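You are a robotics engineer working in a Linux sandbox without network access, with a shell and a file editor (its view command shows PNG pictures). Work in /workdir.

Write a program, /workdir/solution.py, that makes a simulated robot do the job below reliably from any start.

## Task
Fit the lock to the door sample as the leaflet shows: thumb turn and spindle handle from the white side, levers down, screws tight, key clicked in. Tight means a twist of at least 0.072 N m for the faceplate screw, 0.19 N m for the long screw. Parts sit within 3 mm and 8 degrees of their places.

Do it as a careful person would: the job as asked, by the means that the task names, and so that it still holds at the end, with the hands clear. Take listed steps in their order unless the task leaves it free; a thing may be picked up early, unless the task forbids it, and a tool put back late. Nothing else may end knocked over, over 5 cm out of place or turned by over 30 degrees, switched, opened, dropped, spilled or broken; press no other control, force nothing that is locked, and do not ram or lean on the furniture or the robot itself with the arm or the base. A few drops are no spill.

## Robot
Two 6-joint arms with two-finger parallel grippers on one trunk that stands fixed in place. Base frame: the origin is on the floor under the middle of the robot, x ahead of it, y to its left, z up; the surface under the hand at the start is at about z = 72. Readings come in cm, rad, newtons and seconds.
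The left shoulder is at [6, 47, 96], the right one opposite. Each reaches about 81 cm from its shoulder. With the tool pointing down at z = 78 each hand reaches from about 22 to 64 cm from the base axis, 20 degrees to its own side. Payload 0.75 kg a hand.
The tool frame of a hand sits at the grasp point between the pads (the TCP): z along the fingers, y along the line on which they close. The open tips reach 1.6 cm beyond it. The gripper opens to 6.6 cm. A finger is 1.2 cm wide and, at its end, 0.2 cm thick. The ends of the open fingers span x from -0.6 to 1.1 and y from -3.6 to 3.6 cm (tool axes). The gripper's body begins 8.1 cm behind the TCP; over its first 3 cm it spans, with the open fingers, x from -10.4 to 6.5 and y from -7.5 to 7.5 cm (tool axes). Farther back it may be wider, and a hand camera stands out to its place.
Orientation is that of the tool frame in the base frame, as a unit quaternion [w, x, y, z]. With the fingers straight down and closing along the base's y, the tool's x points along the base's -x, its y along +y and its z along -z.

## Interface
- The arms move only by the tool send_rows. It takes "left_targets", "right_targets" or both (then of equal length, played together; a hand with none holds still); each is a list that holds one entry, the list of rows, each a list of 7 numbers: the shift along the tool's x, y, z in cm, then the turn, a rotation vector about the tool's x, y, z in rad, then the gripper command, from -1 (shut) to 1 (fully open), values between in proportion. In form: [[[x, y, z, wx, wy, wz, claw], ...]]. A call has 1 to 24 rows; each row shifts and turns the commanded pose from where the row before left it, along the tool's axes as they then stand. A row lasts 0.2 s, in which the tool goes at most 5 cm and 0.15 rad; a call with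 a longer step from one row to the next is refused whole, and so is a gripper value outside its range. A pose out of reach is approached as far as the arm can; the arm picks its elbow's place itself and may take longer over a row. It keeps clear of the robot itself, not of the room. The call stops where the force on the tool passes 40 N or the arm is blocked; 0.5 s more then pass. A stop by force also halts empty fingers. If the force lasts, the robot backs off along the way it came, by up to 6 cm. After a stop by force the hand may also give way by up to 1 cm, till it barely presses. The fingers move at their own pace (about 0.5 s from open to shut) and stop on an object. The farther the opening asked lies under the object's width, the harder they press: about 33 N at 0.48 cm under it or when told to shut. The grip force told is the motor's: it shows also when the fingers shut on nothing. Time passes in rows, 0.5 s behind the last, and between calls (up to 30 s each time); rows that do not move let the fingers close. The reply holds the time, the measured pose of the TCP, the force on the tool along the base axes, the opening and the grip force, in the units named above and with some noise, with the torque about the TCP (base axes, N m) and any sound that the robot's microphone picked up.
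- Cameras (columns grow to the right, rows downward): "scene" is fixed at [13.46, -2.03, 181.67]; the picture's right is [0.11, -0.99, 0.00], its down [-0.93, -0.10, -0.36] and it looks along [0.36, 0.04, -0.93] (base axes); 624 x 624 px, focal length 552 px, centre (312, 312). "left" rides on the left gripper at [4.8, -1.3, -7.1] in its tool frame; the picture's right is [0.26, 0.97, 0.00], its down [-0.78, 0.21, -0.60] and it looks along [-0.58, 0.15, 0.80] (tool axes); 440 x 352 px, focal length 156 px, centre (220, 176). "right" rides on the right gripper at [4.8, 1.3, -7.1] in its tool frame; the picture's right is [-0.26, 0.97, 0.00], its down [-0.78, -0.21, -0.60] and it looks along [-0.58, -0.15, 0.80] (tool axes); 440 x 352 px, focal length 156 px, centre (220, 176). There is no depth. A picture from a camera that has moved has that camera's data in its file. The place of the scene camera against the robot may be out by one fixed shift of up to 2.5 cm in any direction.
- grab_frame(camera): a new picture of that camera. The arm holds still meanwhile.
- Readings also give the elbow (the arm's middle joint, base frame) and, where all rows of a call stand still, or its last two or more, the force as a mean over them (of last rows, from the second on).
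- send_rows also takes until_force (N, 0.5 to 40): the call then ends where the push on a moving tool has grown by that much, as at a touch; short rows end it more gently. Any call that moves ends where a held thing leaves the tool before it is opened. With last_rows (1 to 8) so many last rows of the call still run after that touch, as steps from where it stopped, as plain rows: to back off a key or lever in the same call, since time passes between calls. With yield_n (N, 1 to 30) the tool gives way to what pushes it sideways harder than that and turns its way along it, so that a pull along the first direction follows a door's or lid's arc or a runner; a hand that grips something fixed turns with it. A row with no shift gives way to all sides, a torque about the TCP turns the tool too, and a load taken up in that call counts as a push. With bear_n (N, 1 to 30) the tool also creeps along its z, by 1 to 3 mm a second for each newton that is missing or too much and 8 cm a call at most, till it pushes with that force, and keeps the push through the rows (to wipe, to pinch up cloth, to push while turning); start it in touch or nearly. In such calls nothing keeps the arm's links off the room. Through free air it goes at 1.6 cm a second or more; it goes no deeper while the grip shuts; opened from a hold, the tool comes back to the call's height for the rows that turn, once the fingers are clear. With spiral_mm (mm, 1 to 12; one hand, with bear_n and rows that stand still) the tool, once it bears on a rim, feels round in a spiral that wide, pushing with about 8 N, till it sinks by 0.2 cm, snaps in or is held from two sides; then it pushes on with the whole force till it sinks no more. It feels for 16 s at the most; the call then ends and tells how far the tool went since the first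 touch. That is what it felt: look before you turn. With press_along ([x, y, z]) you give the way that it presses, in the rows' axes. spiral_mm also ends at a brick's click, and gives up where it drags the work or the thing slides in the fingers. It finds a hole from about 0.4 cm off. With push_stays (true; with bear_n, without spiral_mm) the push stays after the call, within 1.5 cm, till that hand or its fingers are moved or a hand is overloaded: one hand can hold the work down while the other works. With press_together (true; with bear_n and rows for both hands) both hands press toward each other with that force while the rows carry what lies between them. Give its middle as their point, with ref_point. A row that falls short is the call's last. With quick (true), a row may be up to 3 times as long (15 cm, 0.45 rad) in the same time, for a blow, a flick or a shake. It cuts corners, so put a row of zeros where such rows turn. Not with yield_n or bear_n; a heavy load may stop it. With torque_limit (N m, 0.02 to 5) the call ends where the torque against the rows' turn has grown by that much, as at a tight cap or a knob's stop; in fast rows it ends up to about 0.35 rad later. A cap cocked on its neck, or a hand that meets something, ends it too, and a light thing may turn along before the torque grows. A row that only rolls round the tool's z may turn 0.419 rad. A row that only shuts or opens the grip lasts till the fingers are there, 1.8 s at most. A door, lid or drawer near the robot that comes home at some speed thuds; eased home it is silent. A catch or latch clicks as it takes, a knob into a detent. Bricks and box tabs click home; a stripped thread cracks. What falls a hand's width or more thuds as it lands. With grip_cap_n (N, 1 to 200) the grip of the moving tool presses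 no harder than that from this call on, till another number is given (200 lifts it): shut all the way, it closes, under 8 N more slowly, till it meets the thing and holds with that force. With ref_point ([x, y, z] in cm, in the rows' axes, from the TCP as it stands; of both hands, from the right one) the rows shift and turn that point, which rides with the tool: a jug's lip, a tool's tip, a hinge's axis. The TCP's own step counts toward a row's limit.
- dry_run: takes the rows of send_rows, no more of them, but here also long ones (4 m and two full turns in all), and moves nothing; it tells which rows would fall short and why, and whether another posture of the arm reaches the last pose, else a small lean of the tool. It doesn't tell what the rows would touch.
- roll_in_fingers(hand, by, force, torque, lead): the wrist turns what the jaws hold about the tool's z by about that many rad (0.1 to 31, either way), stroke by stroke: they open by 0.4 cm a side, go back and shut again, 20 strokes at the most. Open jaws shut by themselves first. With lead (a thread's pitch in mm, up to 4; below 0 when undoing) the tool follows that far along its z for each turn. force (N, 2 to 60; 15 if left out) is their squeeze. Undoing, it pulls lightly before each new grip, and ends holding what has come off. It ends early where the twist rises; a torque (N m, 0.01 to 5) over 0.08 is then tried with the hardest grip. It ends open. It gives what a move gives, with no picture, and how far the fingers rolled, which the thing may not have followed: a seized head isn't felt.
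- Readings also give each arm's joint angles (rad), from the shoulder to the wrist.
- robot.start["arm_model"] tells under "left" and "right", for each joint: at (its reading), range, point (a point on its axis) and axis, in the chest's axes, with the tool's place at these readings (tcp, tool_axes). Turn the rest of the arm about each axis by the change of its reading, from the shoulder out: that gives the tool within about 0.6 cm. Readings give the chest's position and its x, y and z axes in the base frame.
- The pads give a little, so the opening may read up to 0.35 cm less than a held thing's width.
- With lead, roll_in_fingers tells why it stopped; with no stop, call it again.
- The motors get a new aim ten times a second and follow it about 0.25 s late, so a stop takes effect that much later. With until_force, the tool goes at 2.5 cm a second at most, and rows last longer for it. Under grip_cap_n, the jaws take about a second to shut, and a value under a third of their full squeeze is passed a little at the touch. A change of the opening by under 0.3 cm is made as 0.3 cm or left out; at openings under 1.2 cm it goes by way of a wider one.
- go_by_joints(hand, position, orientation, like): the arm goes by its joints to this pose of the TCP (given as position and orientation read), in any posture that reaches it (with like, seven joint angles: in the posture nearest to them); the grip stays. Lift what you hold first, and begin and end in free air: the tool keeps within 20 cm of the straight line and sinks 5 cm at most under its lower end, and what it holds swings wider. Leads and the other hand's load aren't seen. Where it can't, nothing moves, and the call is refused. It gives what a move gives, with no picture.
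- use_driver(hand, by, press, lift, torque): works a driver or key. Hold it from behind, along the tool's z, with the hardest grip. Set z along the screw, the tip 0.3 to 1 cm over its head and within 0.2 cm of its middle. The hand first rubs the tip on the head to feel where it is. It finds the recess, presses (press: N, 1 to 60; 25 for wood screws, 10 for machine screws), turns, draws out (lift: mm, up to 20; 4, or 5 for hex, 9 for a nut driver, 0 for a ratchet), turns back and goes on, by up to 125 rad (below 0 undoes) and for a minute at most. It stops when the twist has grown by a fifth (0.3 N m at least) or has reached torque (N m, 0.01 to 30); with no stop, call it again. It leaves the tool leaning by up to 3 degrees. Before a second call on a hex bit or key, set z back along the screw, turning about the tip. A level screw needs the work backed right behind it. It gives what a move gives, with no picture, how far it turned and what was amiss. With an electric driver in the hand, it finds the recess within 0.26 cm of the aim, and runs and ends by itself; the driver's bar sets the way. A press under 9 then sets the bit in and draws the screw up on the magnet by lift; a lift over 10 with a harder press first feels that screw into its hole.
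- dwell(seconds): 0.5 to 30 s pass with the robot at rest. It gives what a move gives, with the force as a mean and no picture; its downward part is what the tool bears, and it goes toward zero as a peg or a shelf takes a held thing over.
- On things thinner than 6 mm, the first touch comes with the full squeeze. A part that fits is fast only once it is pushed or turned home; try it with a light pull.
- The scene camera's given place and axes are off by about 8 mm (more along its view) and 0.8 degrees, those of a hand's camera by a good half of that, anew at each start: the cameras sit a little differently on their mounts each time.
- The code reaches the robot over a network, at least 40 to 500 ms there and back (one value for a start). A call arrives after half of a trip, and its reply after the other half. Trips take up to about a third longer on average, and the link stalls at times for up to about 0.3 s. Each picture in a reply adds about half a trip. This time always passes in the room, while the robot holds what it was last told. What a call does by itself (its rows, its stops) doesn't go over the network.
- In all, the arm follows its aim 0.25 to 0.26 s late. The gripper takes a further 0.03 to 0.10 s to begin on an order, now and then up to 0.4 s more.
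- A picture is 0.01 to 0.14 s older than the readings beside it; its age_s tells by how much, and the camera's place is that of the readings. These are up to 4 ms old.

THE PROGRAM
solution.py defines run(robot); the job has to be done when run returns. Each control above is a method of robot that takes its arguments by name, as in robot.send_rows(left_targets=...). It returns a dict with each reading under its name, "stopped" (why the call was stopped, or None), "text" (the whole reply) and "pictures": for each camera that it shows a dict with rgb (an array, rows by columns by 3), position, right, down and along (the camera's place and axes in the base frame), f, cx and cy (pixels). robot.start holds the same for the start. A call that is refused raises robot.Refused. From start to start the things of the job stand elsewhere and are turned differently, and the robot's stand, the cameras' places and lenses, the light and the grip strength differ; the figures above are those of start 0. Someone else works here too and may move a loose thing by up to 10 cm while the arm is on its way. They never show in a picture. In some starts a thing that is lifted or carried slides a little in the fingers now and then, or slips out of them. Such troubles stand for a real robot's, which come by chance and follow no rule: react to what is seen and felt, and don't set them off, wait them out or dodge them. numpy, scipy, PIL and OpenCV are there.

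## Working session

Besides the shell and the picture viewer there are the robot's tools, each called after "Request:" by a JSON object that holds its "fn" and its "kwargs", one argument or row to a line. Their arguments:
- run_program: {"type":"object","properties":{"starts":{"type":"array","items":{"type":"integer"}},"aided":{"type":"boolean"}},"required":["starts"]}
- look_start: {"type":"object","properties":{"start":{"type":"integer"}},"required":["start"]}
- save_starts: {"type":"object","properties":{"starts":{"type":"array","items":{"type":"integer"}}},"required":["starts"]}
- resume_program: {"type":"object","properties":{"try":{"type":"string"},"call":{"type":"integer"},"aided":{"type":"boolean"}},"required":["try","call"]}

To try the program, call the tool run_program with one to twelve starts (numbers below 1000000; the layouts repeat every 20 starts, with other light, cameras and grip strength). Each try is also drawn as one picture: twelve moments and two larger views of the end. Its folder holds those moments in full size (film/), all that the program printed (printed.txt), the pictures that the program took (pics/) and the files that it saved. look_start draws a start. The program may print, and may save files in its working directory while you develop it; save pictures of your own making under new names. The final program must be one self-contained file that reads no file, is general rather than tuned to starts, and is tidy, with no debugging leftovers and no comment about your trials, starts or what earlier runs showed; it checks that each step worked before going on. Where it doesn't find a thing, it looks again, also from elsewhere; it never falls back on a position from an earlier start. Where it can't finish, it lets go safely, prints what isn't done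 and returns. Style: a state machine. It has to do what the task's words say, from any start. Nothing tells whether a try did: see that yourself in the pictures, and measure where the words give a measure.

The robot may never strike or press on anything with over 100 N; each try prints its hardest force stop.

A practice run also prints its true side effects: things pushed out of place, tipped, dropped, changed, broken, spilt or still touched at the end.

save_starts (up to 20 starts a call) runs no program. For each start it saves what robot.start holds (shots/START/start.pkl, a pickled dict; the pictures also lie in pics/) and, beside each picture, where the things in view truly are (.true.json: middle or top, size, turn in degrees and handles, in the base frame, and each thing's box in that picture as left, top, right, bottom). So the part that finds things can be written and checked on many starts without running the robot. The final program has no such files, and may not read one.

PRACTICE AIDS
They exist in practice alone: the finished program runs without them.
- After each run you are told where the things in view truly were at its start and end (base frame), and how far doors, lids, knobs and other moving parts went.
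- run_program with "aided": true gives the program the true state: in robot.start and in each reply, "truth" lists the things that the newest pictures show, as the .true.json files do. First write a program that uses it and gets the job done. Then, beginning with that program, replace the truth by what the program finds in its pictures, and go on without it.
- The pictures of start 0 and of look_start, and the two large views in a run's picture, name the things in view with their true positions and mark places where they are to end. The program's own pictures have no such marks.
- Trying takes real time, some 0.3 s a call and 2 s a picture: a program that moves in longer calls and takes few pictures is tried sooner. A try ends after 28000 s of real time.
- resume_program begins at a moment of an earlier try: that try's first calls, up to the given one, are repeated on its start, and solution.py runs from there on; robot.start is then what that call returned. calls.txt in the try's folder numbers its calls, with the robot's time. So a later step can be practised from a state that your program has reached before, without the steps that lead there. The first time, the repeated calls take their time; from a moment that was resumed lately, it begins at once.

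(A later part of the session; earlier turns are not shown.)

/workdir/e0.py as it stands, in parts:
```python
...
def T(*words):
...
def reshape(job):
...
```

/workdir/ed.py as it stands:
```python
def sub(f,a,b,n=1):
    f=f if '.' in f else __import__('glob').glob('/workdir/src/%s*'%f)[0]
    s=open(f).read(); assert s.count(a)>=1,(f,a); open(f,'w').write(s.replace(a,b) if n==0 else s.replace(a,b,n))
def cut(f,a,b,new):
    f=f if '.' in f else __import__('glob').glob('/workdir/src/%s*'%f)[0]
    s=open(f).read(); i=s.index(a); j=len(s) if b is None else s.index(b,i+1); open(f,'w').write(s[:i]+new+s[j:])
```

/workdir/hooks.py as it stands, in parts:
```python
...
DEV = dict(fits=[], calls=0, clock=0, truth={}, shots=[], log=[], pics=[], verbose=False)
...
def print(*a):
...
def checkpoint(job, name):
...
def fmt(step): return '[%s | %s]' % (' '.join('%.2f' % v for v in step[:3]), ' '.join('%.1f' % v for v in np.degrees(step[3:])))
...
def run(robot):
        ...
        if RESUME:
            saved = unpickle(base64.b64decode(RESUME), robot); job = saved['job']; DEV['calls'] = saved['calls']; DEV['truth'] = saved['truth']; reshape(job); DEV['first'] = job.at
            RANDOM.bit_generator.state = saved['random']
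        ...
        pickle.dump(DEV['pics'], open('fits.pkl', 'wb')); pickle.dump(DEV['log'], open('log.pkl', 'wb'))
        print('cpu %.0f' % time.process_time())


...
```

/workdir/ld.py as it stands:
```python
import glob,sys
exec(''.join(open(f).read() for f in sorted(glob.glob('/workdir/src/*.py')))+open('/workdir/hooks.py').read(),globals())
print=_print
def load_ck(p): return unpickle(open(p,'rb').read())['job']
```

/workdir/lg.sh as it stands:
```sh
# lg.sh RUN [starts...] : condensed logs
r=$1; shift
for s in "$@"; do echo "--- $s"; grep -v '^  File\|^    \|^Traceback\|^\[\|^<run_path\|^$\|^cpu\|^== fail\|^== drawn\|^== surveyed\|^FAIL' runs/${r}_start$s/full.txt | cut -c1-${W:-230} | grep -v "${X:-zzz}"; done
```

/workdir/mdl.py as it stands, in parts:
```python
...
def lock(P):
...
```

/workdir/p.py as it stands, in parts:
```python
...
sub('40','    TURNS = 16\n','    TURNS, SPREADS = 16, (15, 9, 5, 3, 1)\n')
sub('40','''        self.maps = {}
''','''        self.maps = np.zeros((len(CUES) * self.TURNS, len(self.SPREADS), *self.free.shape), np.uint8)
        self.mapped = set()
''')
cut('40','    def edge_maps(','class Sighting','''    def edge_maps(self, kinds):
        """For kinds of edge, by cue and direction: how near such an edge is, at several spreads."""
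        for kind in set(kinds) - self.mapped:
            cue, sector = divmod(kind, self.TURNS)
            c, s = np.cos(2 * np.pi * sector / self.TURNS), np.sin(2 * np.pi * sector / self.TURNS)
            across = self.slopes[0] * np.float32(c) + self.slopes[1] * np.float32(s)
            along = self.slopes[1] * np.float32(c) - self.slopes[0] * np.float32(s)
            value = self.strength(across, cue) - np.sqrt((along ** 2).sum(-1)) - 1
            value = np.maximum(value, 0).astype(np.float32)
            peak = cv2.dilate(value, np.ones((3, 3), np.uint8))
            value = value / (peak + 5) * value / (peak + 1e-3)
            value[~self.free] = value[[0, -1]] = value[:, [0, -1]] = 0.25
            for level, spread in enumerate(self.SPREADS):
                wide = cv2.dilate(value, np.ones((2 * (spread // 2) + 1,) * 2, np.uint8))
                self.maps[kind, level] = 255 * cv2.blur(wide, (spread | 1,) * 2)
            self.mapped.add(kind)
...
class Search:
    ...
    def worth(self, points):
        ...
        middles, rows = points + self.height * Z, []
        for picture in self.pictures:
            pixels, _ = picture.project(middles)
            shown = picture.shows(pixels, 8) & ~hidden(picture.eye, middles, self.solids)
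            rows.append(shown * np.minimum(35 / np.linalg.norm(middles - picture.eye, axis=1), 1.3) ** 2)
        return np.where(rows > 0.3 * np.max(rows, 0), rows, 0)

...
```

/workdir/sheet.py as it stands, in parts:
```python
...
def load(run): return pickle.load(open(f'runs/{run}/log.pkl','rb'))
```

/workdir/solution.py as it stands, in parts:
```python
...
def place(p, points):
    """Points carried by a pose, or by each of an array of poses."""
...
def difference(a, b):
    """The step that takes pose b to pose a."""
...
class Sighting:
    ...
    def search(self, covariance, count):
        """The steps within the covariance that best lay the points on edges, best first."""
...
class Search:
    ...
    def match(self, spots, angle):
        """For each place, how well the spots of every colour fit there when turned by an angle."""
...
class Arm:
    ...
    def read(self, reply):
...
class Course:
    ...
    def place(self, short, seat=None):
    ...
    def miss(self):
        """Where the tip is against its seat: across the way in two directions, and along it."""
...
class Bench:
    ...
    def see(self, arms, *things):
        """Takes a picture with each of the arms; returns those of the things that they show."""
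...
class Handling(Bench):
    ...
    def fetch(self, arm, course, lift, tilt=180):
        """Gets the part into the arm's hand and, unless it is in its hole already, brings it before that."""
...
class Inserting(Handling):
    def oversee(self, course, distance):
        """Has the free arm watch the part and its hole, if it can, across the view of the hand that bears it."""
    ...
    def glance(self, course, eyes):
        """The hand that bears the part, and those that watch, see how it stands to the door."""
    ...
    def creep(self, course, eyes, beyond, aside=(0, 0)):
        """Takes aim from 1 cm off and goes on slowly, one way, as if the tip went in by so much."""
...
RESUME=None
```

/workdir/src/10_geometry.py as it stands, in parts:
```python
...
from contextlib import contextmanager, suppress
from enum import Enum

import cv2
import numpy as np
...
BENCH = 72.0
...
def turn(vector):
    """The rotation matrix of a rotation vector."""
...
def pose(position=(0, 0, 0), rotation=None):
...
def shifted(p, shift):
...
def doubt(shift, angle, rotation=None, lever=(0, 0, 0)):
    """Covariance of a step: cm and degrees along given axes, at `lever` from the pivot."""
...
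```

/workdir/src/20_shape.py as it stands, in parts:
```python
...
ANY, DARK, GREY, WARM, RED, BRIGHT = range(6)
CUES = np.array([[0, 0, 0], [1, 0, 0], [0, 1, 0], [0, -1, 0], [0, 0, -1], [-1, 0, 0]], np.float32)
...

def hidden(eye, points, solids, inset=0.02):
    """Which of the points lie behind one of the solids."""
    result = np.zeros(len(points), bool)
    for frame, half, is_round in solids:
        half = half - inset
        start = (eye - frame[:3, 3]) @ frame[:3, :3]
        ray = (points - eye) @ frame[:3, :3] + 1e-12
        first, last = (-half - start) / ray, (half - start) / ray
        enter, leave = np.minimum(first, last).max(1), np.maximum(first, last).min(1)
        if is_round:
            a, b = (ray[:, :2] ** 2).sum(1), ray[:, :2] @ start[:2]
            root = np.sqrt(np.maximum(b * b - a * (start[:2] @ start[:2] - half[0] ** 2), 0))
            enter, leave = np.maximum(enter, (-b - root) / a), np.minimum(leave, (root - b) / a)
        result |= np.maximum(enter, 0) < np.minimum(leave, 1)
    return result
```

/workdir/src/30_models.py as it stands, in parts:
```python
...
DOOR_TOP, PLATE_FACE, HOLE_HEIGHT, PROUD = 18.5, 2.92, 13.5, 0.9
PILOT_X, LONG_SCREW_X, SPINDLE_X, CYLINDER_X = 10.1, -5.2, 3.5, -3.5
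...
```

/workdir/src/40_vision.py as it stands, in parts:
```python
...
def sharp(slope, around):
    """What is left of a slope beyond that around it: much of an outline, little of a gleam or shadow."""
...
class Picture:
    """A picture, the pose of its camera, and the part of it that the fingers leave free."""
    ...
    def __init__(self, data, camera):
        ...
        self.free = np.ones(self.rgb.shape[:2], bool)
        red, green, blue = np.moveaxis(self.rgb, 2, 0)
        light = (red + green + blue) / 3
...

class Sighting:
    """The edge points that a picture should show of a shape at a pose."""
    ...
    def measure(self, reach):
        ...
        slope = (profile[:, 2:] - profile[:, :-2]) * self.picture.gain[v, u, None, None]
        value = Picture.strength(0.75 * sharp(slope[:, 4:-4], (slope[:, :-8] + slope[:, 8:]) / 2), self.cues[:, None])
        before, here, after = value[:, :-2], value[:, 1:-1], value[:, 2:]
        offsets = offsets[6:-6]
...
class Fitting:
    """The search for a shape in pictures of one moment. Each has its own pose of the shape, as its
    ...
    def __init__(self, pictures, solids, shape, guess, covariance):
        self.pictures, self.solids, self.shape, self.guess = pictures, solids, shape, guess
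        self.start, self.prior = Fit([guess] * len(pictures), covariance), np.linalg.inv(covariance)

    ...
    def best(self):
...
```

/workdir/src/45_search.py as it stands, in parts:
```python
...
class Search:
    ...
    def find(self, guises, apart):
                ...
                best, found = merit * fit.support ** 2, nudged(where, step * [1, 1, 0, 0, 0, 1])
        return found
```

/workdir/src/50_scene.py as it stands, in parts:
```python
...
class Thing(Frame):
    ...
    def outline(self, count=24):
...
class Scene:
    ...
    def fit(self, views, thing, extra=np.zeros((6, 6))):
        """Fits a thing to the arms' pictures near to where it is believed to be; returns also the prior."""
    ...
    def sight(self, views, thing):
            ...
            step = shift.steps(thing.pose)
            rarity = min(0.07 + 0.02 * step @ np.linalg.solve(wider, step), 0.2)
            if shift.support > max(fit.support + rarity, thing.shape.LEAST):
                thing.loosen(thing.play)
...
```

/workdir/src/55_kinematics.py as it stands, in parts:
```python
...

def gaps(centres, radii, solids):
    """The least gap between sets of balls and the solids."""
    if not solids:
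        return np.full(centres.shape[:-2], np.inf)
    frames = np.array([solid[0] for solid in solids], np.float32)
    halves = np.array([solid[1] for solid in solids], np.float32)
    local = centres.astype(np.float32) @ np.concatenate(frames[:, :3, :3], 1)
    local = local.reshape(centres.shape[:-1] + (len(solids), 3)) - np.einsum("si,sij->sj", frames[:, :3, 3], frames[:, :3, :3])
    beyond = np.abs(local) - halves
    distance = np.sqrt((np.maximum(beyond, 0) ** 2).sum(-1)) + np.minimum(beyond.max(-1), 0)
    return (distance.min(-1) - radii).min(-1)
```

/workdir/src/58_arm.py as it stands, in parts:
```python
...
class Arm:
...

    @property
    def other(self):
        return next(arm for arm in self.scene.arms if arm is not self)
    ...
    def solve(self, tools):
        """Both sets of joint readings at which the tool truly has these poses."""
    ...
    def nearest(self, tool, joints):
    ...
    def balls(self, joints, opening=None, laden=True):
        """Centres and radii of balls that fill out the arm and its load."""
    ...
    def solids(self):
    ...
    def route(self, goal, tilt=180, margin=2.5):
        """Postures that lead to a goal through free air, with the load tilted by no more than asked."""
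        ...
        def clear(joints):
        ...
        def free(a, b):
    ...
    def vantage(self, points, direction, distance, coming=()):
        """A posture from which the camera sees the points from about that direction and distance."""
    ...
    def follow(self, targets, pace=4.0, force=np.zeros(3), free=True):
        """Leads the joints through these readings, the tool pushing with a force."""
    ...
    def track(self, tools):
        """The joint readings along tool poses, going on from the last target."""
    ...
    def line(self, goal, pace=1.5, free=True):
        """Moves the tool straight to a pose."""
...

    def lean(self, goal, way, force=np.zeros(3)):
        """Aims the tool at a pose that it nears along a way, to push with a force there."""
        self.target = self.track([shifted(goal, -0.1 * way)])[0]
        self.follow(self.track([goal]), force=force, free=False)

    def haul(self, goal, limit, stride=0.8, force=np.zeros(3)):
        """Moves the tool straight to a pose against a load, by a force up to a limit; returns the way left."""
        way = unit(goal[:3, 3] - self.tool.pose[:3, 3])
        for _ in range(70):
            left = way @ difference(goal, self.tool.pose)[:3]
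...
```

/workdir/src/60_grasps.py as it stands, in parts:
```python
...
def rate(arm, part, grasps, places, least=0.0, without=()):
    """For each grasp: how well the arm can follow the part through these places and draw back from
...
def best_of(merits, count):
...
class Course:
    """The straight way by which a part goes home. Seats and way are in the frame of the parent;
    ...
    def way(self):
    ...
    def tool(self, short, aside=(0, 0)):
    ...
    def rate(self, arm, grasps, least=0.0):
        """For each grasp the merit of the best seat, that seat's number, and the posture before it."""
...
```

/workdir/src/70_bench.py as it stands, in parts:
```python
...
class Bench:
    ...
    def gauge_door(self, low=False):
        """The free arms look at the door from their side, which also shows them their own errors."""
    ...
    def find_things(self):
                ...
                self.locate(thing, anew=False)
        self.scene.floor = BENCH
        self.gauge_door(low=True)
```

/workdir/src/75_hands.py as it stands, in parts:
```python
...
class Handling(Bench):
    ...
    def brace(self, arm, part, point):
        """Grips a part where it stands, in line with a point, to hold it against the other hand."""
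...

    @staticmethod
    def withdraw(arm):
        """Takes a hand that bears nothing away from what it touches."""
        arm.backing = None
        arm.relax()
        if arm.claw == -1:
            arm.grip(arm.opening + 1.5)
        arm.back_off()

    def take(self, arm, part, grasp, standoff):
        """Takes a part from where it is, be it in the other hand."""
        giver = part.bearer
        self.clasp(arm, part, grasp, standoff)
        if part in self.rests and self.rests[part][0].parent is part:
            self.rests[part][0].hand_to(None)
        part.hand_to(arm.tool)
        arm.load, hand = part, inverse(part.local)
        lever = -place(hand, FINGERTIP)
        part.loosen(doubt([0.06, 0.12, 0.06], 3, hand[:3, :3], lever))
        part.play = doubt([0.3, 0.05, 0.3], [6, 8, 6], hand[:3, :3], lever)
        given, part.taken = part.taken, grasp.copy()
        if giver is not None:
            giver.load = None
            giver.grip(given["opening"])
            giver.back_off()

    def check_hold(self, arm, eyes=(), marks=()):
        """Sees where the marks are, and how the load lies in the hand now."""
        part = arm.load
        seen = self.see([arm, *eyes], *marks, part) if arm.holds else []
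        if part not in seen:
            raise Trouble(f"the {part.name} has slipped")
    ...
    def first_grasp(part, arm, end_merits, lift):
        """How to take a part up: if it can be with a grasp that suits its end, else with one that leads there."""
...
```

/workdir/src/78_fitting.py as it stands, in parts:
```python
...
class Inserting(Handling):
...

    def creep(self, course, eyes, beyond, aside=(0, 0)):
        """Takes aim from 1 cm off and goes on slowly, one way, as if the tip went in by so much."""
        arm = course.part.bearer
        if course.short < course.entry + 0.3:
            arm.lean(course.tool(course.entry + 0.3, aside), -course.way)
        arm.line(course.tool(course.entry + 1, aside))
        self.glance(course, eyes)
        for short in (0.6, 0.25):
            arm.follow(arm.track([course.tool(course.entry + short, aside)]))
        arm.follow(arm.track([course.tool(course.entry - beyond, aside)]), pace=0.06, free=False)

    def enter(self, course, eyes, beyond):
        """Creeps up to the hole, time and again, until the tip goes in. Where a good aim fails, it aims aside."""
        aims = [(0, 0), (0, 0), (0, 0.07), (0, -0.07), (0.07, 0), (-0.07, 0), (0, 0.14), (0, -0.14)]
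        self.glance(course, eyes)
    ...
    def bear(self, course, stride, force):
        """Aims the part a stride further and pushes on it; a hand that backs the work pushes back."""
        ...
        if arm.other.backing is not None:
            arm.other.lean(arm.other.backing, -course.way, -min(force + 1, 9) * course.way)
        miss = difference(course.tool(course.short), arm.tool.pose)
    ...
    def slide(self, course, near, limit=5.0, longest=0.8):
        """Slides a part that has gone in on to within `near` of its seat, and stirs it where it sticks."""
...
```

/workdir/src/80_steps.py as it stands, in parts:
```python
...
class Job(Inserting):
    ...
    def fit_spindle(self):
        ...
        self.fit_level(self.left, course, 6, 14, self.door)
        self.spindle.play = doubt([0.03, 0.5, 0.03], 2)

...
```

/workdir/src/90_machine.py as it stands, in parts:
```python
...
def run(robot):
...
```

View /workdir/v/a.png

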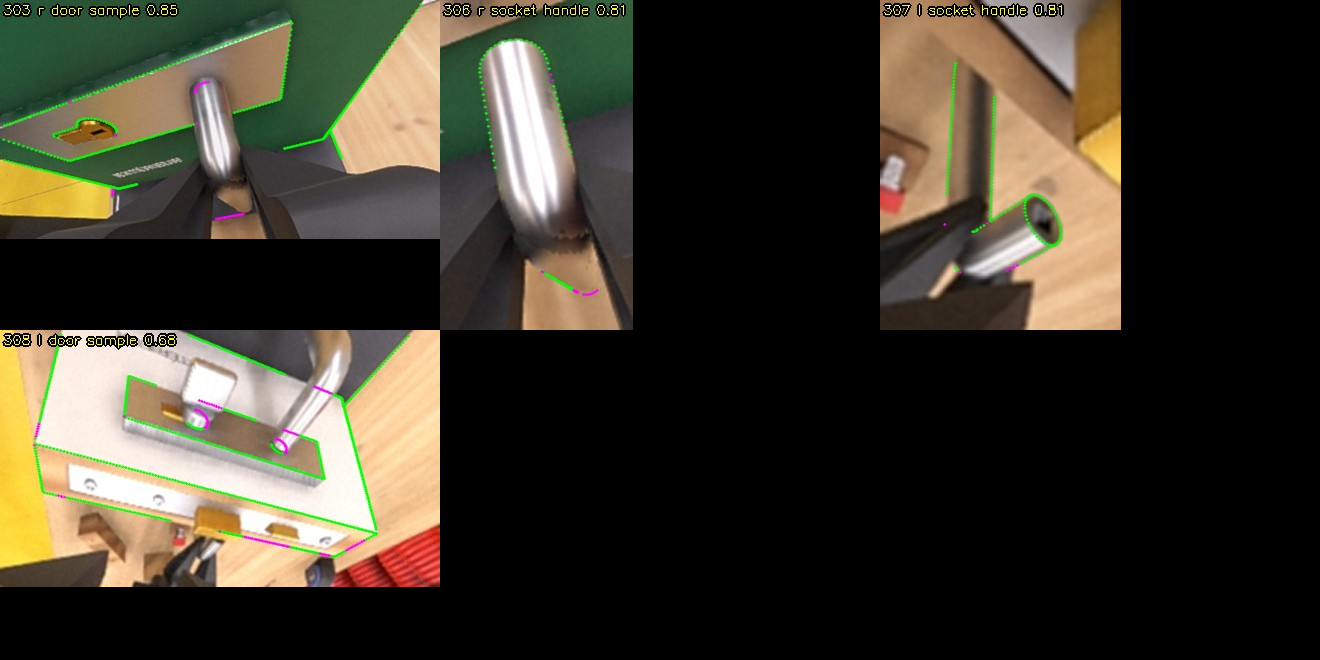

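```bash
cd /workdir && cat > t_m.py <<'E'
import resource,tracemalloc
from t_b import *
def mem(l):
    print(l,'peak %d MB'%(tracemalloc.get_traced_memory()[1]/1e6),'rss',resource.getrusage(0).ru_maxrss//1000,'cpu %.1f'%time.process_time()); tracemalloc.reset_peak()
tracemalloc.start(); mem('0')
b=make(16); mem('make')
for p,s,w,a in((b.spindle,pose((SPINDLE_X, PLATE_FACE, HOLE_HEIGHT)),-Y,b.left),(b.cylinder,pose((CYLINDER_X, -0.1, HOLE_HEIGHT)),-Y,b.left)):
    c=Course(p,b.door,[s],w,(0,0,0),7); m=c.rate(a,p.grasps)[0]; mem('rate')
    b.first_grasp(p,a,m,6); mem('first')
b.left.vantage(b.lock.outline(),(1,0,-1),15); mem('vantage')
b.left.route(b.left.vantage(b.lock.outline(),(1,0,-.2),12)); mem('route')
E
OMP_NUM_THREADS=1 python3 t_m.py; python3 - <<'E'
from ed import *
cut('55',"def gaps(centres",None,'''def gaps(centres, radii, solids):
    """The least gap between sets of balls and the solids."""
    sets = centres.reshape(-1, *centres.shape[-2:]).astype(np.float32)
    result = np.full(len(sets), np.inf)
    if solids:
        frames = np.array([solid[0] for solid in solids], np.float32)
        halves = np.array([solid[1] for solid in solids], np.float32).T[..., None]
        across = frames[:, :3, :3].transpose(2, 0, 1)
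        middles = (across * frames[:, :3, 3]).sum(2, keepdims=True)
        count = 1500 // sets.shape[1] + 1
        for first in range(0, len(sets), count):
            batch = sets[first:first + count]
            beyond = np.abs(across @ batch.reshape(-1, 3).T - middles) - halves
            distance = np.sqrt((np.maximum(beyond, 0) ** 2).sum(0)) + np.minimum(beyond.max(0), 0)
            result[first:first + count] = (distance.min(0).reshape(batch.shape[:2]) - radii).min(1)
    return result.reshape(centres.shape[:-2])
''')
E
OMP_NUM_THREADS=1 python3 t_m.py
```

```text
0 peak 0 MB rss 97 cpu 0.6
make peak 135 MB rss 179 cpu 4.2
rate peak 50 MB rss 179 cpu 4.3
first peak 204 MB rss 304 cpu 7.1
rate peak 51 MB rss 304 cpu 7.2
first peak 36 MB rss 304 cpu 9.9
vantage peak 114 MB rss 304 cpu 10.1
route peak 114 MB rss 304 cpu 10.4
0 peak 0 MB rss 97 cpu 0.5
make peak 135 MB rss 179 cpu 2.6
rate peak 8 MB rss 179 cpu 2.6
first peak 29 MB rss 179 cpu 4.8
rate peak 8 MB rss 179 cpu 4.8
first peak 23 MB rss 179 cpu 6.8
vantage peak 100 MB rss 179 cpu 6.9
route peak 100 MB rss 179 cpu 7.1
```

```bash
cd /workdir && cat > t_p.py <<'E'
from ld import *
import collections,cProfile,pstats
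r='081_start100'
j=load_ck('runs/%s/ck_LOCK.pkl'%r); shapes={f.name:f.shape for f in j.scene.frames if isinstance(f,Thing)}
P=pickle.load(open('runs/%s/fits.pkl'%r,'rb')); G=collections.defaultdict(list)
for p in P: G[p['group']].append(p)
def go():
    S=[]
    for g,ps in list(G.items())[5::5]:
        pics=[]
        for p in ps:
            q=Picture(dict(rgb=cv2.imdecode(p['rgb'],1),f=p['f'],cx=220,cy=176),p['camera']); q.free=np.unpackbits(p['free'])[:352*440].reshape(352,440).astype(bool); pics.append(q)
        S.append(Fitting(pics,[p['solids'] for p in ps],shapes[ps[0]['name']],ps[0]['guess'],ps[0]['spread']).best().support)
    print(len(G),len(S),np.mean(S))
cProfile.run('go()','/tmp/prof'); pstats.Stats('/tmp/prof').sort_stats('cumtime').print_stats(16)
E
OMP_NUM_THREADS=1 python3 t_p.py | cut -c1-130
```

```text
204 40 0.8111580347671268
Sun Jan  3 11:38:41 2027    /tmp/prof

         1880772 function calls in 27.625 seconds

   Ordered by: cumulative time
   List reduced from 207 to 16 due to restriction <16>

   ncalls  tottime  percall  cumtime  percall filename:lineno(function)
        1    0.000    0.000   27.624   27.624 {built-in method builtins.exec}
        1    0.000    0.000   27.624   27.624 <string>:1(<module>)
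        1    0.018    0.018   27.624   27.624 /workdir/t_p.py:7(go)
       40    0.005    0.000   26.651    0.666 <string>:725(best)
      112    0.002    0.000   17.797    0.159 <string>:717(leads)
      105    1.978    0.019   16.999    0.162 <string>:621(search)
      558    2.324    0.004   13.848    0.025 <string>:582(likeness)
   294424    8.604    0.000    8.604    0.000 {method 'reduce' of 'numpy.ufunc' objects}
      558    1.949    0.003    8.462    0.015 <string>:564(edge_maps)
      162    0.106    0.001    8.359    0.052 <string>:696(refine)
     1107    0.004    0.000    7.973    0.007 <string>:689(sighting)
     1107    0.211    0.000    7.969    0.007 <string>:591(__init__)
     1107    2.854    0.003    6.785    0.006 <string>:252(hidden)
    38793    0.030    0.000    4.790    0.000 {method 'sum' of 'numpy.ndarray' objects}
     1580    0.979    0.001    4.035    0.003 <string>:557(strength)
```

```bash
cd /workdir && python3 - <<'E'
from ed import *
cut('40',"        red, green, blue = np.moveaxis","    @property\n    def eye",'''        self.maps = {}

    @cached_property
    def channels(self):
        red, green, blue = cv2.split(self.rgb)
        return cv2.GaussianBlur(cv2.merge([(red + green + blue) / 3, 1.2 * (red - blue), 1.2 * (red - green)]), (0, 0), 0.6)

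    @cached_property
    def gain(self):
        return 130 / (cv2.GaussianBlur(self.channels[..., 0], (0, 0), 5) + 40)

    @cached_property
    def slopes(self):
        """To the right and downward, for each channel."""
        smooth = cv2.GaussianBlur(self.channels, (0, 0), 0.7)
        slopes = [cv2.Sobel(smooth, cv2.CV_32F, dx, 1 - dx, scale=0.125) * self.gain[..., None] for dx in (1, 0)]
        return np.array([cv2.split(sharp(slope, cv2.GaussianBlur(slope, (0, 0), 2))) for slope in slopes])

''')
cut('40',"    @staticmethod\n    def strength","class Sighting",'''    @staticmethod
    def strength(slope, cue):
        """How much the channels' slopes across an edge look like the expected ones."""
        size = np.sqrt((slope ** 2).sum(0))
        signed = sum(channel * CUES[cue, i] for i, channel in enumerate(slope))
        return np.where(cue == ANY, size, np.maximum(1.2 * signed, 0.3 * size))

    def edge_maps(self, kind):
        """For a kind of edge, by cue and direction: how near such an edge is, at several spreads."""
        if kind not in self.maps:
            cue, sector = divmod(kind, self.TURNS)
            c, s = np.float32(turn(Z * 2 * np.pi * sector / self.TURNS)[:2, 0])
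            across, along = self.slopes[0] * c + self.slopes[1] * s, self.slopes[1] * c - self.slopes[0] * s
            value = np.maximum(self.strength(across, cue) - np.sqrt((along ** 2).sum(0)) - 1, 0)
            peak = cv2.dilate(value, None)
            value = value / (peak + 5) * value / (peak + 1e-3)
            value[~self.free] = value[[0, -1]] = value[:, [0, -1]] = 0.25
            value = (255 * value).astype(np.uint8)
            self.maps[kind] = [cv2.blur(cv2.dilate(value, np.ones((size, size))), (size, size)) for size in self.SPREADS]
        return self.maps[kind]

    def likeness(self, kinds, level, pixels):
        """How near each row of pixels lies to edges of their kinds, from 0 to 1."""
        height, width = self.free.shape
        u, v = (np.clip((pixels[..., i] + 0.5).astype(np.int32), 0, size - 1) for i, size in enumerate((width, height)))
        kinds, which = np.unique(kinds, return_inverse=True)
        maps = np.array([self.edge_maps(kind)[level] for kind in kinds])
        return maps.take((which * height + v) * width + u).mean(-1) / 255


''')
sub('40',"""        value = Picture.strength(0.75 * sharp(slope[:, 4:-4], (slope[:, :-8] + slope[:, 8:]) / 2), self.cues[:, None])
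""","""        slope = 0.75 * sharp(slope[:, 4:-4], (slope[:, :-8] + slope[:, 8:]) / 2)
        value = Picture.strength(np.moveaxis(slope, 2, 0), self.cues[:, None])
""")
sub('10',"from enum import Enum\n","from enum import Enum\nfrom functools import cached_property\n")
cut('20',"def hidden(",None,'''def hidden(eye, points, solids, inset=0.02):
    """Which of the points lie behind one of the solids."""
    result = np.zeros(len(points), bool)
    for frame, half, is_round in solids:
        half = half[:, None] - inset
        start = frame[:3, :3].T @ (eye - frame[:3, 3])[:, None]
        ray = frame[:3, :3].T @ (points - eye).T + 1e-12
        middle, length = -start / ray, half / np.abs(ray)
        enter, leave = (middle - length).max(0), (middle + length).min(0)
        if is_round:
            a, b = (ray[:2] ** 2).sum(0), (ray[:2] * start[:2]).sum(0)
            root = np.sqrt(np.maximum(b * b - a * ((start[:2] ** 2).sum() - half[0] ** 2), 0))
            enter, leave = np.maximum(enter, (-b - root) / a), np.minimum(leave, (root - b) / a)
        result |= np.maximum(enter, 0) < np.minimum(leave, 1)
    return result


def in_front(eye, points, solids, margin):
    """Those of the solids that come within a margin of hiding one of the points."""
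    return [solid for solid in solids if hidden(eye, points, [solid], -margin).any()]
''')
sub('40',"""        self.pictures, self.solids, self.shape, self.guess = pictures, solids, shape, guess
""","""        self.pictures, self.shape, self.guess = pictures, shape, guess
        outline = shape.balls(guess)[:, :3]
        self.solids = [in_front(picture.eye, outline, others, 4) for picture, others in zip(pictures, solids)]
""")
sub('45',"""        return found
""","""        for picture in self.pictures:
            picture.maps.clear()
        return found
""")
sub('70',"""        self.scene.floor = BENCH
        self.gauge_door(low=True)""","""        self.scene.floor, self.pictures = BENCH, []
        self.gauge_door(low=True)""")
sub('50',"""            rarity = min(0.07 + 0.02 * step @ np.linalg.solve(wider, step), 0.2)
""","""            rarity = min(0.07 + 0.02 * step @ np.linalg.solve(wider, step), 0.2 if fit.support > thing.shape.LEAST else 0.1)
""")
E
OMP_NUM_THREADS=1 python3 t_p.py | cut -c1-130 | grep -v '^$' | head -22
```

```text
204 40 0.811345799005859
Sun Jan  3 11:39:05 2027    /tmp/prof
         1447928 function calls (1447926 primitive calls) in 12.599 seconds
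   Ordered by: cumulative time
   List reduced from 227 to 16 due to restriction <16>
   ncalls  tottime  percall  cumtime  percall filename:lineno(function)
        1    0.000    0.000   12.599   12.599 {built-in method builtins.exec}
        1    0.000    0.000   12.599   12.599 <string>:1(<module>)
        1    0.013    0.013   12.599   12.599 /workdir/t_p.py:7(go)
       40    0.004    0.000   12.157    0.304 <string>:741(best)
      110    0.018    0.000    8.838    0.080 <string>:733(leads)
      103    1.920    0.019    8.626    0.084 <string>:634(search)
      552    0.803    0.001    5.660    0.010 <string>:592(likeness)
      157    0.092    0.001    3.169    0.020 <string>:712(refine)
     5956    1.038    0.000    2.667    0.000 <string>:578(edge_maps)
     1077    0.003    0.000    1.897    0.002 <string>:705(sighting)
     1077    0.169    0.000    1.894    0.002 <string>:604(__init__)
     1656    0.989    0.001    1.624    0.001 <string>:595(<genexpr>)
      880    0.218    0.000    1.098    0.001 <string>:664(measure)
     7139    0.820    0.000    1.009    0.000 <string>:253(hidden)
      655    0.819    0.001    0.874    0.001 <string>:653(distinct)
     2432    0.084    0.000    0.772    0.000 {built-in method builtins.sum}
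```

```bash
cd /workdir && cat > mk.py <<'E'
import sys,glob,base64,pickle,re
# mk.py [exp.py] [runs/NNN/ck_name.pkl ...]  -> solution.py ; no args -> final build
src=''.join(open(f).read() for f in sorted(glob.glob('/workdir/src/*.py')))
if len(sys.argv)>1:
    res={}
    for p in sys.argv[2:]:
        if '/' not in p: r,s,n=p.split(':'); p='runs/%03d_start%s/ck_%s.pkl'%(int(r),s,n)
        run,name=re.match(r'(.*)/ck_(.*)\.pkl',p).groups()
        l=[l for l in open(run+'/full.txt') if l.startswith('== '+name+' ')][-1]; print(run,l.strip())
        res[float(re.search(r't=([\d.]+)',l).group(1))]=base64.b64encode(open(p,'rb').read()).decode()
    src+=open('/workdir/hooks.py').read()+'\n\n'+open('/workdir/e0.py').read()+open(sys.argv[1]).read()+'\nRESUME='+repr(res)+'\n'
compile(src,'solution.py','exec'); open('/workdir/solution.py','w').write(src)
E
python3 - <<'E'
from ed import *
sub('hooks.py',"base64.b64decode(RESUME)","base64.b64decode(RESUME[min(RESUME, key=lambda t: abs(t - robot.start['clock']))])")
sub('hooks.py',"print('cpu %.0f' % time.process_time())","print('cpu %.0f rss %d' % (time.process_time(), __import__('resource').getrusage(0).ru_maxrss // 1000))")
E
cat > e3.py <<'E'
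def six(c):
    d = difference(c.part.pose, c.place(0)); return fmt(np.r_[c.miss(), d[3:]])
def develop(job):
    s = job; arm = s.right
    c = Course(s.socket, s.spindle, [pose(-2 * PLATE_FACE * Y, turn(np.pi * Z))], Y, (0, 0, 0), 1.76)
    s.fetch(arm, c, 6); checkpoint(job, 'S2')
    eyes = s.oversee(c, 12); s.glance(c, eyes)
    for aside in [(-.2, 0), (-.2, 0), (-.2, -.08), (-.2, .08), (-.2, -.15), (-.2, .15), (0, 0), (0, 0), (-.35, 0), (-.35, 0)]:
        s.creep(c, eyes, .55, aside); a = six(c)
        s.see([arm, *eyes], s.door, s.spindle, s.socket)
        print('  ', aside, a, 'seen', six(c), 'sp', fmt(difference(s.spindle.local, pose((SPINDLE_X, PLATE_FACE, HOLE_HEIGHT)))))
    raise SystemExit
E
python3 mk.py e3.py 81:116:SOCKET 81:102:SOCKET 81:107:SOCKET
```

```text
runs/081_start116 == SOCKET  call 679  t=1500.6  cpu 381
runs/081_start102 == SOCKET  call 639  t=1632.8  cpu 415
runs/081_start107 == SOCKET  call 547  t=1319.4  cpu 398
```

Request:
{"fn": "resume_program", "kwargs": {
  "try": "081_start116",
  "call": 679
}}

```text
start 116: the program ran to its end; ended at 1738 s after 121 calls; force stops 0; side effects: wj outer is still touched; picture: runs/082_start116/film.png
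truly, at the start (base frame, cm): mortise lock middle [53.9, 23.6, 77.5], turned -98.0 degrees; lock cylinder middle [70.4, 36.3, 74.5], turned -141.0 degrees; spindle handle middle [52.6, 41.7, 72.9], turned 29.0 degrees; socket handle middle [50.1, -8.9, 72.9], turned 9.0 degrees; door key middle [60.5, -19.6, 74.4], turned -74.0 degrees; faceplate screw middle [44.1, -23.1, 76.8], turned -54.0 degrees; faceplate screw middle [46.5, -26.3, 76.8], turned -54.0 degrees; long screw middle [48.8, -29.5, 75.4], turned -54.0 degrees; screw stand middle [46.5, -26.3, 74.2], turned -54.0 degrees; lock holder middle [53.9, 23.6, 74.0], turned -98.0 degrees; door sample middle [62.0, 5.0, 81.2], turned -90.0 degrees; electric cross screwdriver middle [61.8, -34.7, 87.9], turned -59.0 degrees; key rest middle [60.6, -19.7, 73.0], turned -74.0 degrees; way bar (green end pushed in: it drives in; red: o middle [61.4, -34.9, 82.8], slid to 0.5 (shut -0.5, open 0.5)
truly, at the end (base frame, cm): mortise lock middle [52.3, 5.5, 87.7], turned -92.0 degrees; lock cylinder middle [48.4, 7.0, 85.4], turned -93.0 degrees; spindle handle middle [55.9, 7.2, 80.5], turned -92.0 degrees; socket handle middle [55.2, -2.7, 80.9], turned 106.0 degrees; door key middle [60.5, -19.6, 74.4], turned -74.0 degrees; faceplate screw middle [42.2, 5.7, 89.7], turned -135.0 degrees; faceplate screw middle [62.4, 5.2, 89.7], turned 155.0 degrees; door sample middle [52.3, 5.4, 81.2], turned -92.0 degrees; key rest middle [60.6, -19.7, 73.0], turned -74.0 degrees; screw stand middle [46.5, -26.3, 74.2], turned -54.0 degrees; lock holder middle [53.9, 23.6, 74.0], turned -98.0 degrees; electric cross screwdriver middle [61.7, -34.7, 87.9], turned -41.0 degrees; way bar (green end pushed in: it drives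 in; red: o middle [61.4, -35.0, 82.8], slid to 0.5 (shut -0.5, open 0.5); tool block middle [61.9, -34.5, 75.5], turned -60.0 degrees; cylinder rest middle [71.1, 35.5, 73.0], turned -74.0 degrees
truly, parts that move: way bar (green end pushed in: it drives in; red: o slides from -5 (shut) to 5 (open) mm: 5 at the start, 5 to 5 on the way, 5 at the end
CRASH develop > creep > track <run_path>.Trouble: the right arm cannot reach that far
```

Request:
{"fn": "resume_program", "kwargs": {
  "try": "081_start102",
  "call": 639
}}

```text
start 102: the program ran to its end; ended at 1957 s after 144 calls; force stops 0; side effects: wj outer is still touched; picture: runs/083_start102/film.png
truly, at the start (base frame, cm): mortise lock middle [48.0, 20.5, 77.5], turned -108.0 degrees; lock cylinder middle [66.7, 45.1, 74.5], turned -172.0 degrees; spindle handle middle [46.3, 42.5, 72.9], turned 5.0 degrees; socket handle middle [40.4, -14.0, 72.9], turned -10.0 degrees; door key middle [64.3, -18.7, 74.4], turned -83.0 degrees; faceplate screw middle [41.8, -29.1, 76.8], turned -82.0 degrees; faceplate screw middle [42.4, -33.1, 76.8], turned -82.0 degrees; long screw middle [43.0, -37.0, 75.4], turned -82.0 degrees; door sample middle [57.0, 5.0, 81.2], turned -90.0 degrees; screw stand middle [42.4, -33.1, 74.2], turned -82.0 degrees; electric cross screwdriver middle [57.9, -33.7, 87.9], turned -68.0 degrees; way bar (green end pushed in: it drives in; red: o middle [57.5, -33.9, 82.8], slid to 0.5 (shut -0.5, open 0.5); lock holder middle [48.0, 20.5, 74.0], turned -108.0 degrees; key rest middle [64.3, -18.9, 73.0], turned -83.0 degrees; tool block middle [58.0, -33.6, 75.5], turned -68.0 degrees
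truly, at the end (base frame, cm): mortise lock middle [52.6, 5.1, 87.7], turned -90.0 degrees; lock cylinder middle [48.8, 6.6, 85.4], turned -92.0 degrees; spindle handle middle [56.1, 7.4, 80.5], turned -90.0 degrees; socket handle middle [55.7, -1.8, 80.9], turned -140.0 degrees; door key middle [64.3, -18.7, 74.4], turned -83.0 degrees; long screw middle [47.4, 5.1, 88.0], turned 174.0 degrees; door sample middle [52.7, 5.1, 81.2], turned -90.0 degrees; key rest middle [64.3, -18.9, 73.0], turned -83.0 degrees; lock holder middle [47.9, 20.4, 74.0], turned -107.0 degrees; electric cross screwdriver middle [58.1, -33.5, 87.9], turned -50.0 degrees; way bar (green end pushed in: it drives in; red: o middle [57.6, -33.9, 82.9], slid to 0.5 (shut -0.5, open 0.5); tool block middle [57.9, -33.7, 75.5], turned -70.0 degrees; screw stand middle [42.4, -33.1, 74.2], turned -82.0 degrees; leaflet middle [87.4, 25.7, 85.3], turned -93.0 degrees
truly, parts that move: way bar (green end pushed in: it drives in; red: o slides from -5 (shut) to 5 (open) mm: 5 at the start, 5 to 5 on the way, 5 at the end
```

```bash
cd /workdir; X='  fit\|took' bash lg.sh 082 116 | sed 's/^ enter \(\[[^]]*\]\).*/\1/' | paste -sd' ' | sed 's/\] \[/]\n[/g';  X='  fit\|took' bash lg.sh 083 102 | sed 's/^ enter \(\[[^]]*\]\).*/\1/' | paste -sd' ' | sed 's/\] \[/]\n[/g'
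```

```text
--- 116 == S2  call 726  t=1591.3  cpu 18 [-0.02  0.05 -0.33]    (-0.2, 0) [0.06 -0.02 -1.58 | -0.1 0.1 -0.4] seen [0.07 -0.02 -1.56 | -0.1 0.1 -0.5] sp [-0.06 0.03 -0.11 | -2.6 0.1 -0.8]
[-0.22 -0.23 -0.26]    (-0.2, 0) [-0.15 0.06 -1.28 | 0.0 -0.0 0.1] seen [-0.07 0.06 -1.26 | 0.1 -0.0 -0.1] sp [-0.06 0.03 -0.11 | -2.6 0.2 -0.9]
[-0.16 -0.12 -0.38]    (-0.2, -0.08) [-0.06 -0.03 -1.37 | -0.2 0.1 -0.3] seen [-0.02 -0.05 -1.37 | -0.5 0.1 -0.2] sp [-0.06 0.03 -0.11 | -2.2 0.1 -1.1]
[-0.23  0.04 -0.21]    (-0.2, 0.08) [-0.05 0.02 -1.34 | -0.0 -0.2 0.1] seen [-0.03 0.03 -1.34 | -0.0 -0.2 -0.2] sp [-0.06 0.10 -0.11 | -2.3 0.4 -1.1]
[-0.27 -0.16 -0.31]    (-0.2, -0.15) [-0.06 0.03 -1.41 | -0.3 0.1 -0.3] seen [-0.02 0.01 -1.42 | -0.3 -0.0 -0.4] sp [-0.06 0.10 -0.11 | -2.3 0.4 -1.1]
[-0.24  0.31 -0.22]    (-0.2, 0.15) [-0.06 0.23 -1.39 | -0.2 0.2 -0.3] seen [-0.01 0.02 -1.43 | 2.5 -0.1 -0.3] sp [-0.07 0.10 -0.11 | -2.3 0.7 -1.1]
[-0.14  0.3  -0.27]    (0, 0) [0.00 0.02 -1.19 | 0.1 0.0 0.1] seen [0.03 0.03 -1.16 | 0.2 -0.1 -0.0] sp [-0.06 0.10 -0.11 | -2.3 1.2 -1.1]  TROUBLE c800 the right arm cannot reach that far < track creep develop CRASH develop > creep > track <run_path>.Trouble: the right arm cannot reach that far
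--- 102 == S2  call 686  t=1746.9  cpu 13 [-0.33  0.03 -0.2 ]    (-0.2, 0) [-0.14 -0.01 -1.40 | 0.2 -0.1 0.0] seen [-0.06 0.00 -1.39 | 0.2 -0.1 0.4] sp [0.01 0.09 -0.11 | -2.5 -0.2 -1.5]
[-0.14 -0.   -0.25]    (-0.2, 0) [-0.08 0.06 -1.32 | 0.1 -0.0 -0.3] seen [-0.03 0.07 -1.34 | 0.1 -0.2 -0.5] sp [0.02 0.09 -0.10 | -2.4 0.3 -1.7]
[-0.21 -0.08 -0.26]    (-0.2, -0.08) [-0.04 0.01 -1.41 | 0.0 0.0 -0.2] seen [-0.04 0.01 -1.44 | 0.0 -0.0 -0.3] sp [0.01 0.08 -0.10 | -2.3 0.6 -1.7]
[-0.27  0.18 -0.3 ]    (-0.2, 0.08) [-0.06 0.01 -1.31 | 0.1 -0.1 -0.1] seen [-0.04 0.01 -1.31 | 0.2 -0.2 -0.4] sp [0.01 0.09 -0.10 | -2.3 0.7 -1.7]
[-0.23 -0.38 -0.17]    (-0.2, -0.15) [0.28 -0.14 -1.57 | 0.1 -0.2 -0.5] seen [0.17 -0.19 -1.56 | 0.1 -0.1 -1.4] sp [0.02 0.10 -0.10 | -2.2 0.9 -0.9]
[-0.18  0.17 -0.32]    (-0.2, 0.15) [-0.05 0.08 -1.27 | -0.1 -0.0 0.0] seen [-0.03 0.08 -1.25 | -0.0 -0.0 -0.1] sp [0.02 0.30 -0.11 | -2.3 1.0 -0.9]
[ 0.05 -0.05 -0.31]    (0, 0) [0.05 0.00 -1.22 | -0.1 0.0 -0.1] seen [0.11 0.00 -1.21 | -0.1 0.0 -0.3] sp [0.02 0.32 -0.11 | -2.3 1.8 -1.9]
[-0.08 -0.08 -0.27]    (0, 0) [0.21 -0.04 -1.54 | 0.2 -0.3 -0.3] seen [0.12 -0.04 -1.56 | 0.3 -0.5 -1.6] sp [0.02 0.36 -0.11 | -2.3 2.2 -0.7]
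[-0.43 -0.05 -0.24]    (-0.35, 0) [-0.04 0.04 -1.53 | -0.1 -0.0 -0.3] seen [0.02 0.00 -1.51 | -0.0 -0.6 -0.3] sp [0.02 0.48 -0.12 | -2.3 2.9 -0.7]
[-0.36  0.   -0.31]    (-0.35, 0) [-0.05 0.05 -1.56 | -0.3 -0.2 -0.2] seen [-0.02 0.04 -1.57 | -0.3 -0.2 -0.3] sp [0.01 0.53 -0.12 | -2.2 2.5 -1.3]
```

```bash
cd /workdir && cat > t_d.py <<'E'
from ld import *
for r in ('082_start116','083_start102'):
    j=load_ck('runs/%s/ck_S2.pkl'%r); c=j.course; print(j.right.joints, j.right.nearest(c.tool(0),j.right.joints), j.right.links.offsets, desc(j.right.tool.pose))
    m,_,q=c.rate(j.right,c.part.grasps)
    for k in best_of(m,10): print('  %.1f'%m[k],desc(c.place(0)@c.part.grasps[k]['pose']),q[k],'%.1f'%c.part.grasps[k]['cost'])
    print(desc(c.place(0)@c.part.taken['pose']))
E
python3 t_d.py
```

```text
Traceback (most recent call last):
  File "/workdir/t_d.py", line 3, in <module>
    j=load_ck('runs/%s/ck_S2.pkl'%r); c=j.course; print(j.right.joints, j.right.nearest(c.tool(0),j.right.joints), j.right.links.offsets, desc(j.right.tool.pose))
                                                                                                                                          ^^^^
NameError: name 'desc' is not defined
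```

```bash
cd /workdir && cat >> ld.py <<'E'
def desc(tool):
    a = tool[:3, 2]; return '%.0f/%.0f%s' % (np.degrees(np.arctan2(a[1], a[0])), np.degrees(np.arcsin(-a[2])), 'u' if tool[2, 0] > 0 else 'd')
E
python3 t_d.py
```

```text
[0.5  0.92 1.   0.86 0.97 1.57] [0.56 1.03 0.79 0.8  0.98 1.71] [-0.01  0.   -0.01  0.03 -0.    0.08] 89/43u
  4.1 88/38u [0.48 0.93 1.04 0.99 0.95 1.45] 0.1
  3.9 88/33u [0.46 0.93 1.08 1.13 0.95 1.33] 0.3
  3.8 88/43u [0.5  0.93 0.99 0.85 0.97 1.58] 0.3
  3.7 83/38u [0.49 0.88 1.14 1.03 0.85 1.4 ] 1.0
  3.6 89/28u [0.45 0.95 1.11 1.26 0.97 1.21] 0.6
  3.4 84/33u [0.47 0.89 1.18 1.19 0.85 1.26] 1.2
  3.4 83/43u [0.51 0.87 1.1  0.88 0.86 1.54] 1.2
  3.3 88/48u [0.52 0.94 0.92 0.72 1.01 1.7 ] 0.6
  3.2 89/23u [0.43 0.97 1.13 1.38 1.   1.1 ] 0.8
  3.2 78/38u [0.51 0.83 1.23 1.09 0.74 1.34] 1.9
88/43u
[0.46 0.92 1.05 1.04 0.95 1.53] [0.52 1.02 0.87 0.99 0.94 1.66] [ 0.01 -0.   -0.   -0.01 -0.   -0.01] 89/38u
  4.2 89/38u [0.46 0.93 1.04 1.03 0.96 1.52] 0.1
  3.9 89/33u [0.44 0.93 1.08 1.17 0.96 1.4 ] 0.3
  3.8 89/43u [0.48 0.93 0.99 0.9  0.97 1.65] 0.3
  3.7 84/38u [0.47 0.88 1.14 1.08 0.85 1.47] 1.0
  3.6 89/28u [0.42 0.95 1.11 1.3  0.98 1.28] 0.6
  3.4 84/33u [0.45 0.89 1.18 1.23 0.86 1.34] 1.2
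  3.4 83/43u [0.49 0.87 1.1  0.92 0.86 1.61] 1.2
  3.3 89/48u [0.5  0.93 0.93 0.77 1.01 1.77] 0.6
  3.2 89/23u [0.41 0.97 1.13 1.42 1.01 1.18] 0.8
  3.2 79/37u [0.49 0.83 1.23 1.13 0.75 1.41] 1.9
89/38u
```

```bash
cd /workdir && grep '  fit' runs/082_start116/full.txt; cat > t_d.py <<'E'
from ld import *
j=load_ck('runs/082_start116/ck_fail.pkl'); c=j.course; a=j.right
print(a.joints,a.target,c.miss(),desc(a.tool.pose),desc(c.tool(0)))
for s in (2.36,2,1.2,0): print(a.nearest(c.tool(s),a.joints))
print(fmt(difference(j.spindle.local, pose((SPINDLE_X, PLATE_FACE, HOLE_HEIGHT)))))
E
python3 t_d.py; python3 -c "
import pickle; s=pickle.load(open('/workdir/shots/0/start.pkl','rb')); print([j['range'] for j in s['arm_model']['right']['joints']] if 'joints' in s['arm_model']['right'] else s['arm_model']['right'])"
```

```text
  fit50 c751 rl socket handle 0.77/183 [0.02 -0.05 0.15 | 1.8 -0.5 -0.2] chi 0.6 SHIFT(0.56)
  fit54 c756 rl spindle handle 0.69/14 [-0.00 0.00 -0.00 | 0.3 -0.0 -0.2] chi 0.2 SHIFT(0.61)
  fit62 c760 rl socket handle 0.77/179 [0.00 -0.04 0.14 | 1.8 -0.1 -0.0] chi 0.4 SHIFT(0.60)
  fit74 c769 rl socket handle 0.77/179 [0.01 -0.09 0.29 | 3.6 -0.3 -0.2] chi 0.6 SHIFT(0.47)
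  fit86 c779 rl socket handle 0.82/177 [0.01 -0.06 0.20 | 2.5 -0.2 -0.3] chi 0.5 SHIFT(0.61)
  fit92 c785 rl socket handle 0.70/176 [-0.01 -0.07 0.20 | 2.6 -0.1 -0.0] chi 0.4 SHIFT(0.61)
  fit98 c789 rl socket handle 0.81/180 [0.01 -0.07 0.20 | 2.4 0.1 -0.0] chi 0.6 SHIFT(0.63)
  fit110 c800 rl socket handle 0.82/176 [0.09 -0.21 0.56 | 7.1 0.2 -1.0] chi 1.1 SHIFT(0.37)
[0.58 1.06 0.64 0.49 1.18 1.97] [0.58 1.06 0.63 0.5  1.19 1.96] [ 0.09 -0.32 -2.88] 91/57u 93/64u
[0.61  nan  nan  nan  nan  nan]
[0.62  nan  nan  nan  nan  nan]
[0.63  nan  nan  nan  nan  nan]
[0.64  nan  nan  nan  nan  nan]
[-0.07 0.10 -0.11 | -2.3 1.4 -1.1]
{'at': [0.89867, 0.24278, 0.0, 1.29434, 0.00436, 1.62019, 0.89239], 'range': [[-3.05433, 3.05433], [-1.81514, 1.22173], [0.0, 0.0], [0.03491, 3.10669], [-3.05433, 3.05433], [-1.8326, 2.19911], [-3.05433, 3.05433]], 'point': [[6.0, -47.0, -4.81], [6.0, -47.0, 0.0], [6.0, -47.0, 0.0], [14.09, -36.83, 27.69], [26.54, -21.19, 28.36], [32.76, -13.37, 28.69], [32.62, -13.47, 18.22]], 'axis': [[0.0, 0.0, 1.0], [-0.7825, 0.6227, 0.0], [0.0, 0.0, 0.0], [-0.7825, 0.6227, 0.0], [0.6223, 0.782, 0.0335], [-0.7826, 0.6226, 0.0043], [-0.0132, -0.0098, -0.9999]], 'slides': [False, False, False, False, False, False, False], 'tcp': [32.5, -13.57, 8.72], 'tool_axes': [[-0.9999, -0.0056, 0.0125], [-0.0057, 0.9999, -0.0097], [-0.0124, -0.0098, -0.9999]]}
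```

```bash
cd /workdir && python3 - <<'E'
from ed import *
cut('58',"    def lean(self","    def haul",'''    def lean(self, goal, way, force=np.zeros(3)):
        """Aims the tool at a pose that it nears along a way, to push with a force there.
        On a level way, a joint that has run on too far is led back."""
        before, target = self.track([shifted(goal, -0.1 * way), goal])
        astray = (np.abs(target - self.joints) * self.LEVERS > 0.2) & (abs(way[2]) < 0.5)
        self.target = np.where(astray, self.joints, before)
        self.follow([target], force=force, free=False)

''')
cut('78',"    def creep(","    def enter",'''    def creep(self, course, eyes, beyond, aside=(0, 0)):
        """Takes aim from 1 cm off and goes on slowly, one way, as if the tip went in by so much. On a level
        way the soft waist lets a tip that touches slide forward, so the aim lies on the hole's near side."""
        arm, slip = course.part.bearer, 0.18 * (abs(course.way[2]) < 0.5)
        aside = np.subtract(aside, (slip, 0))
        if course.short < course.entry + 0.3:
            arm.lean(course.tool(course.entry + 0.3, aside), -course.way)
        arm.line(course.tool(course.entry + 1, aside))
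        self.glance(course, eyes)
        for short in (0.6, 0.25):
            arm.follow(arm.track([course.tool(course.entry + short, aside)]))
        arm.follow(arm.track([course.tool(course.entry - beyond - slip, aside)]), pace=0.06, free=False)

''')
sub('78',"-min(force + 1, 9) * course.way","-(force + 1) * course.way")
sub('80',"doubt([0.03, 0.5, 0.03], 2)","doubt([0.03, 0.5, 0.03], [2, 1, 2])")
E
cat > e3.py <<'E'
def six(c):
    d = difference(c.part.pose, c.place(0)); return fmt(np.r_[c.miss(), d[3:]])
def develop(job):
    s = job; arm = s.right
    c = Course(s.socket, s.spindle, [pose(-2 * PLATE_FACE * Y, turn(np.pi * Z))], Y, (0, 0, 0), 1.76)
    s.fetch(arm, c, 6)
    eyes = s.oversee(c, 12); s.enter(c, eyes, .55); s.brace(s.left, s.spindle, s.socket.pose[:3, 3])
    print(' left', desc(s.left.tool.pose), s.left.joints)
    DEV['each'] = lambda a: a is arm and print('   R', six(c), 'L', fmt(difference(s.left.tool.pose, s.left.backing)), 'lag', (1e3 * (arm.target - arm.joints)).round(), arm.force.round(), s.left.force.round())
    if s.slide(c, .45, 6): s.press(c, (2, 4, 6, 8, 9.5, 11, 12.5, 14, 15.5, 17))
    s.bear(c, 0, 6); s.bear(c, 0, 0)
    raise SystemExit
E
python3 mk.py e3.py 81:116:SOCKET 81:102:SOCKET 81:107:SOCKET
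```

```text
runs/081_start116 == SOCKET  call 679  t=1500.6  cpu 381
runs/081_start102 == SOCKET  call 639  t=1632.8  cpu 415
runs/081_start107 == SOCKET  call 547  t=1319.4  cpu 398
```

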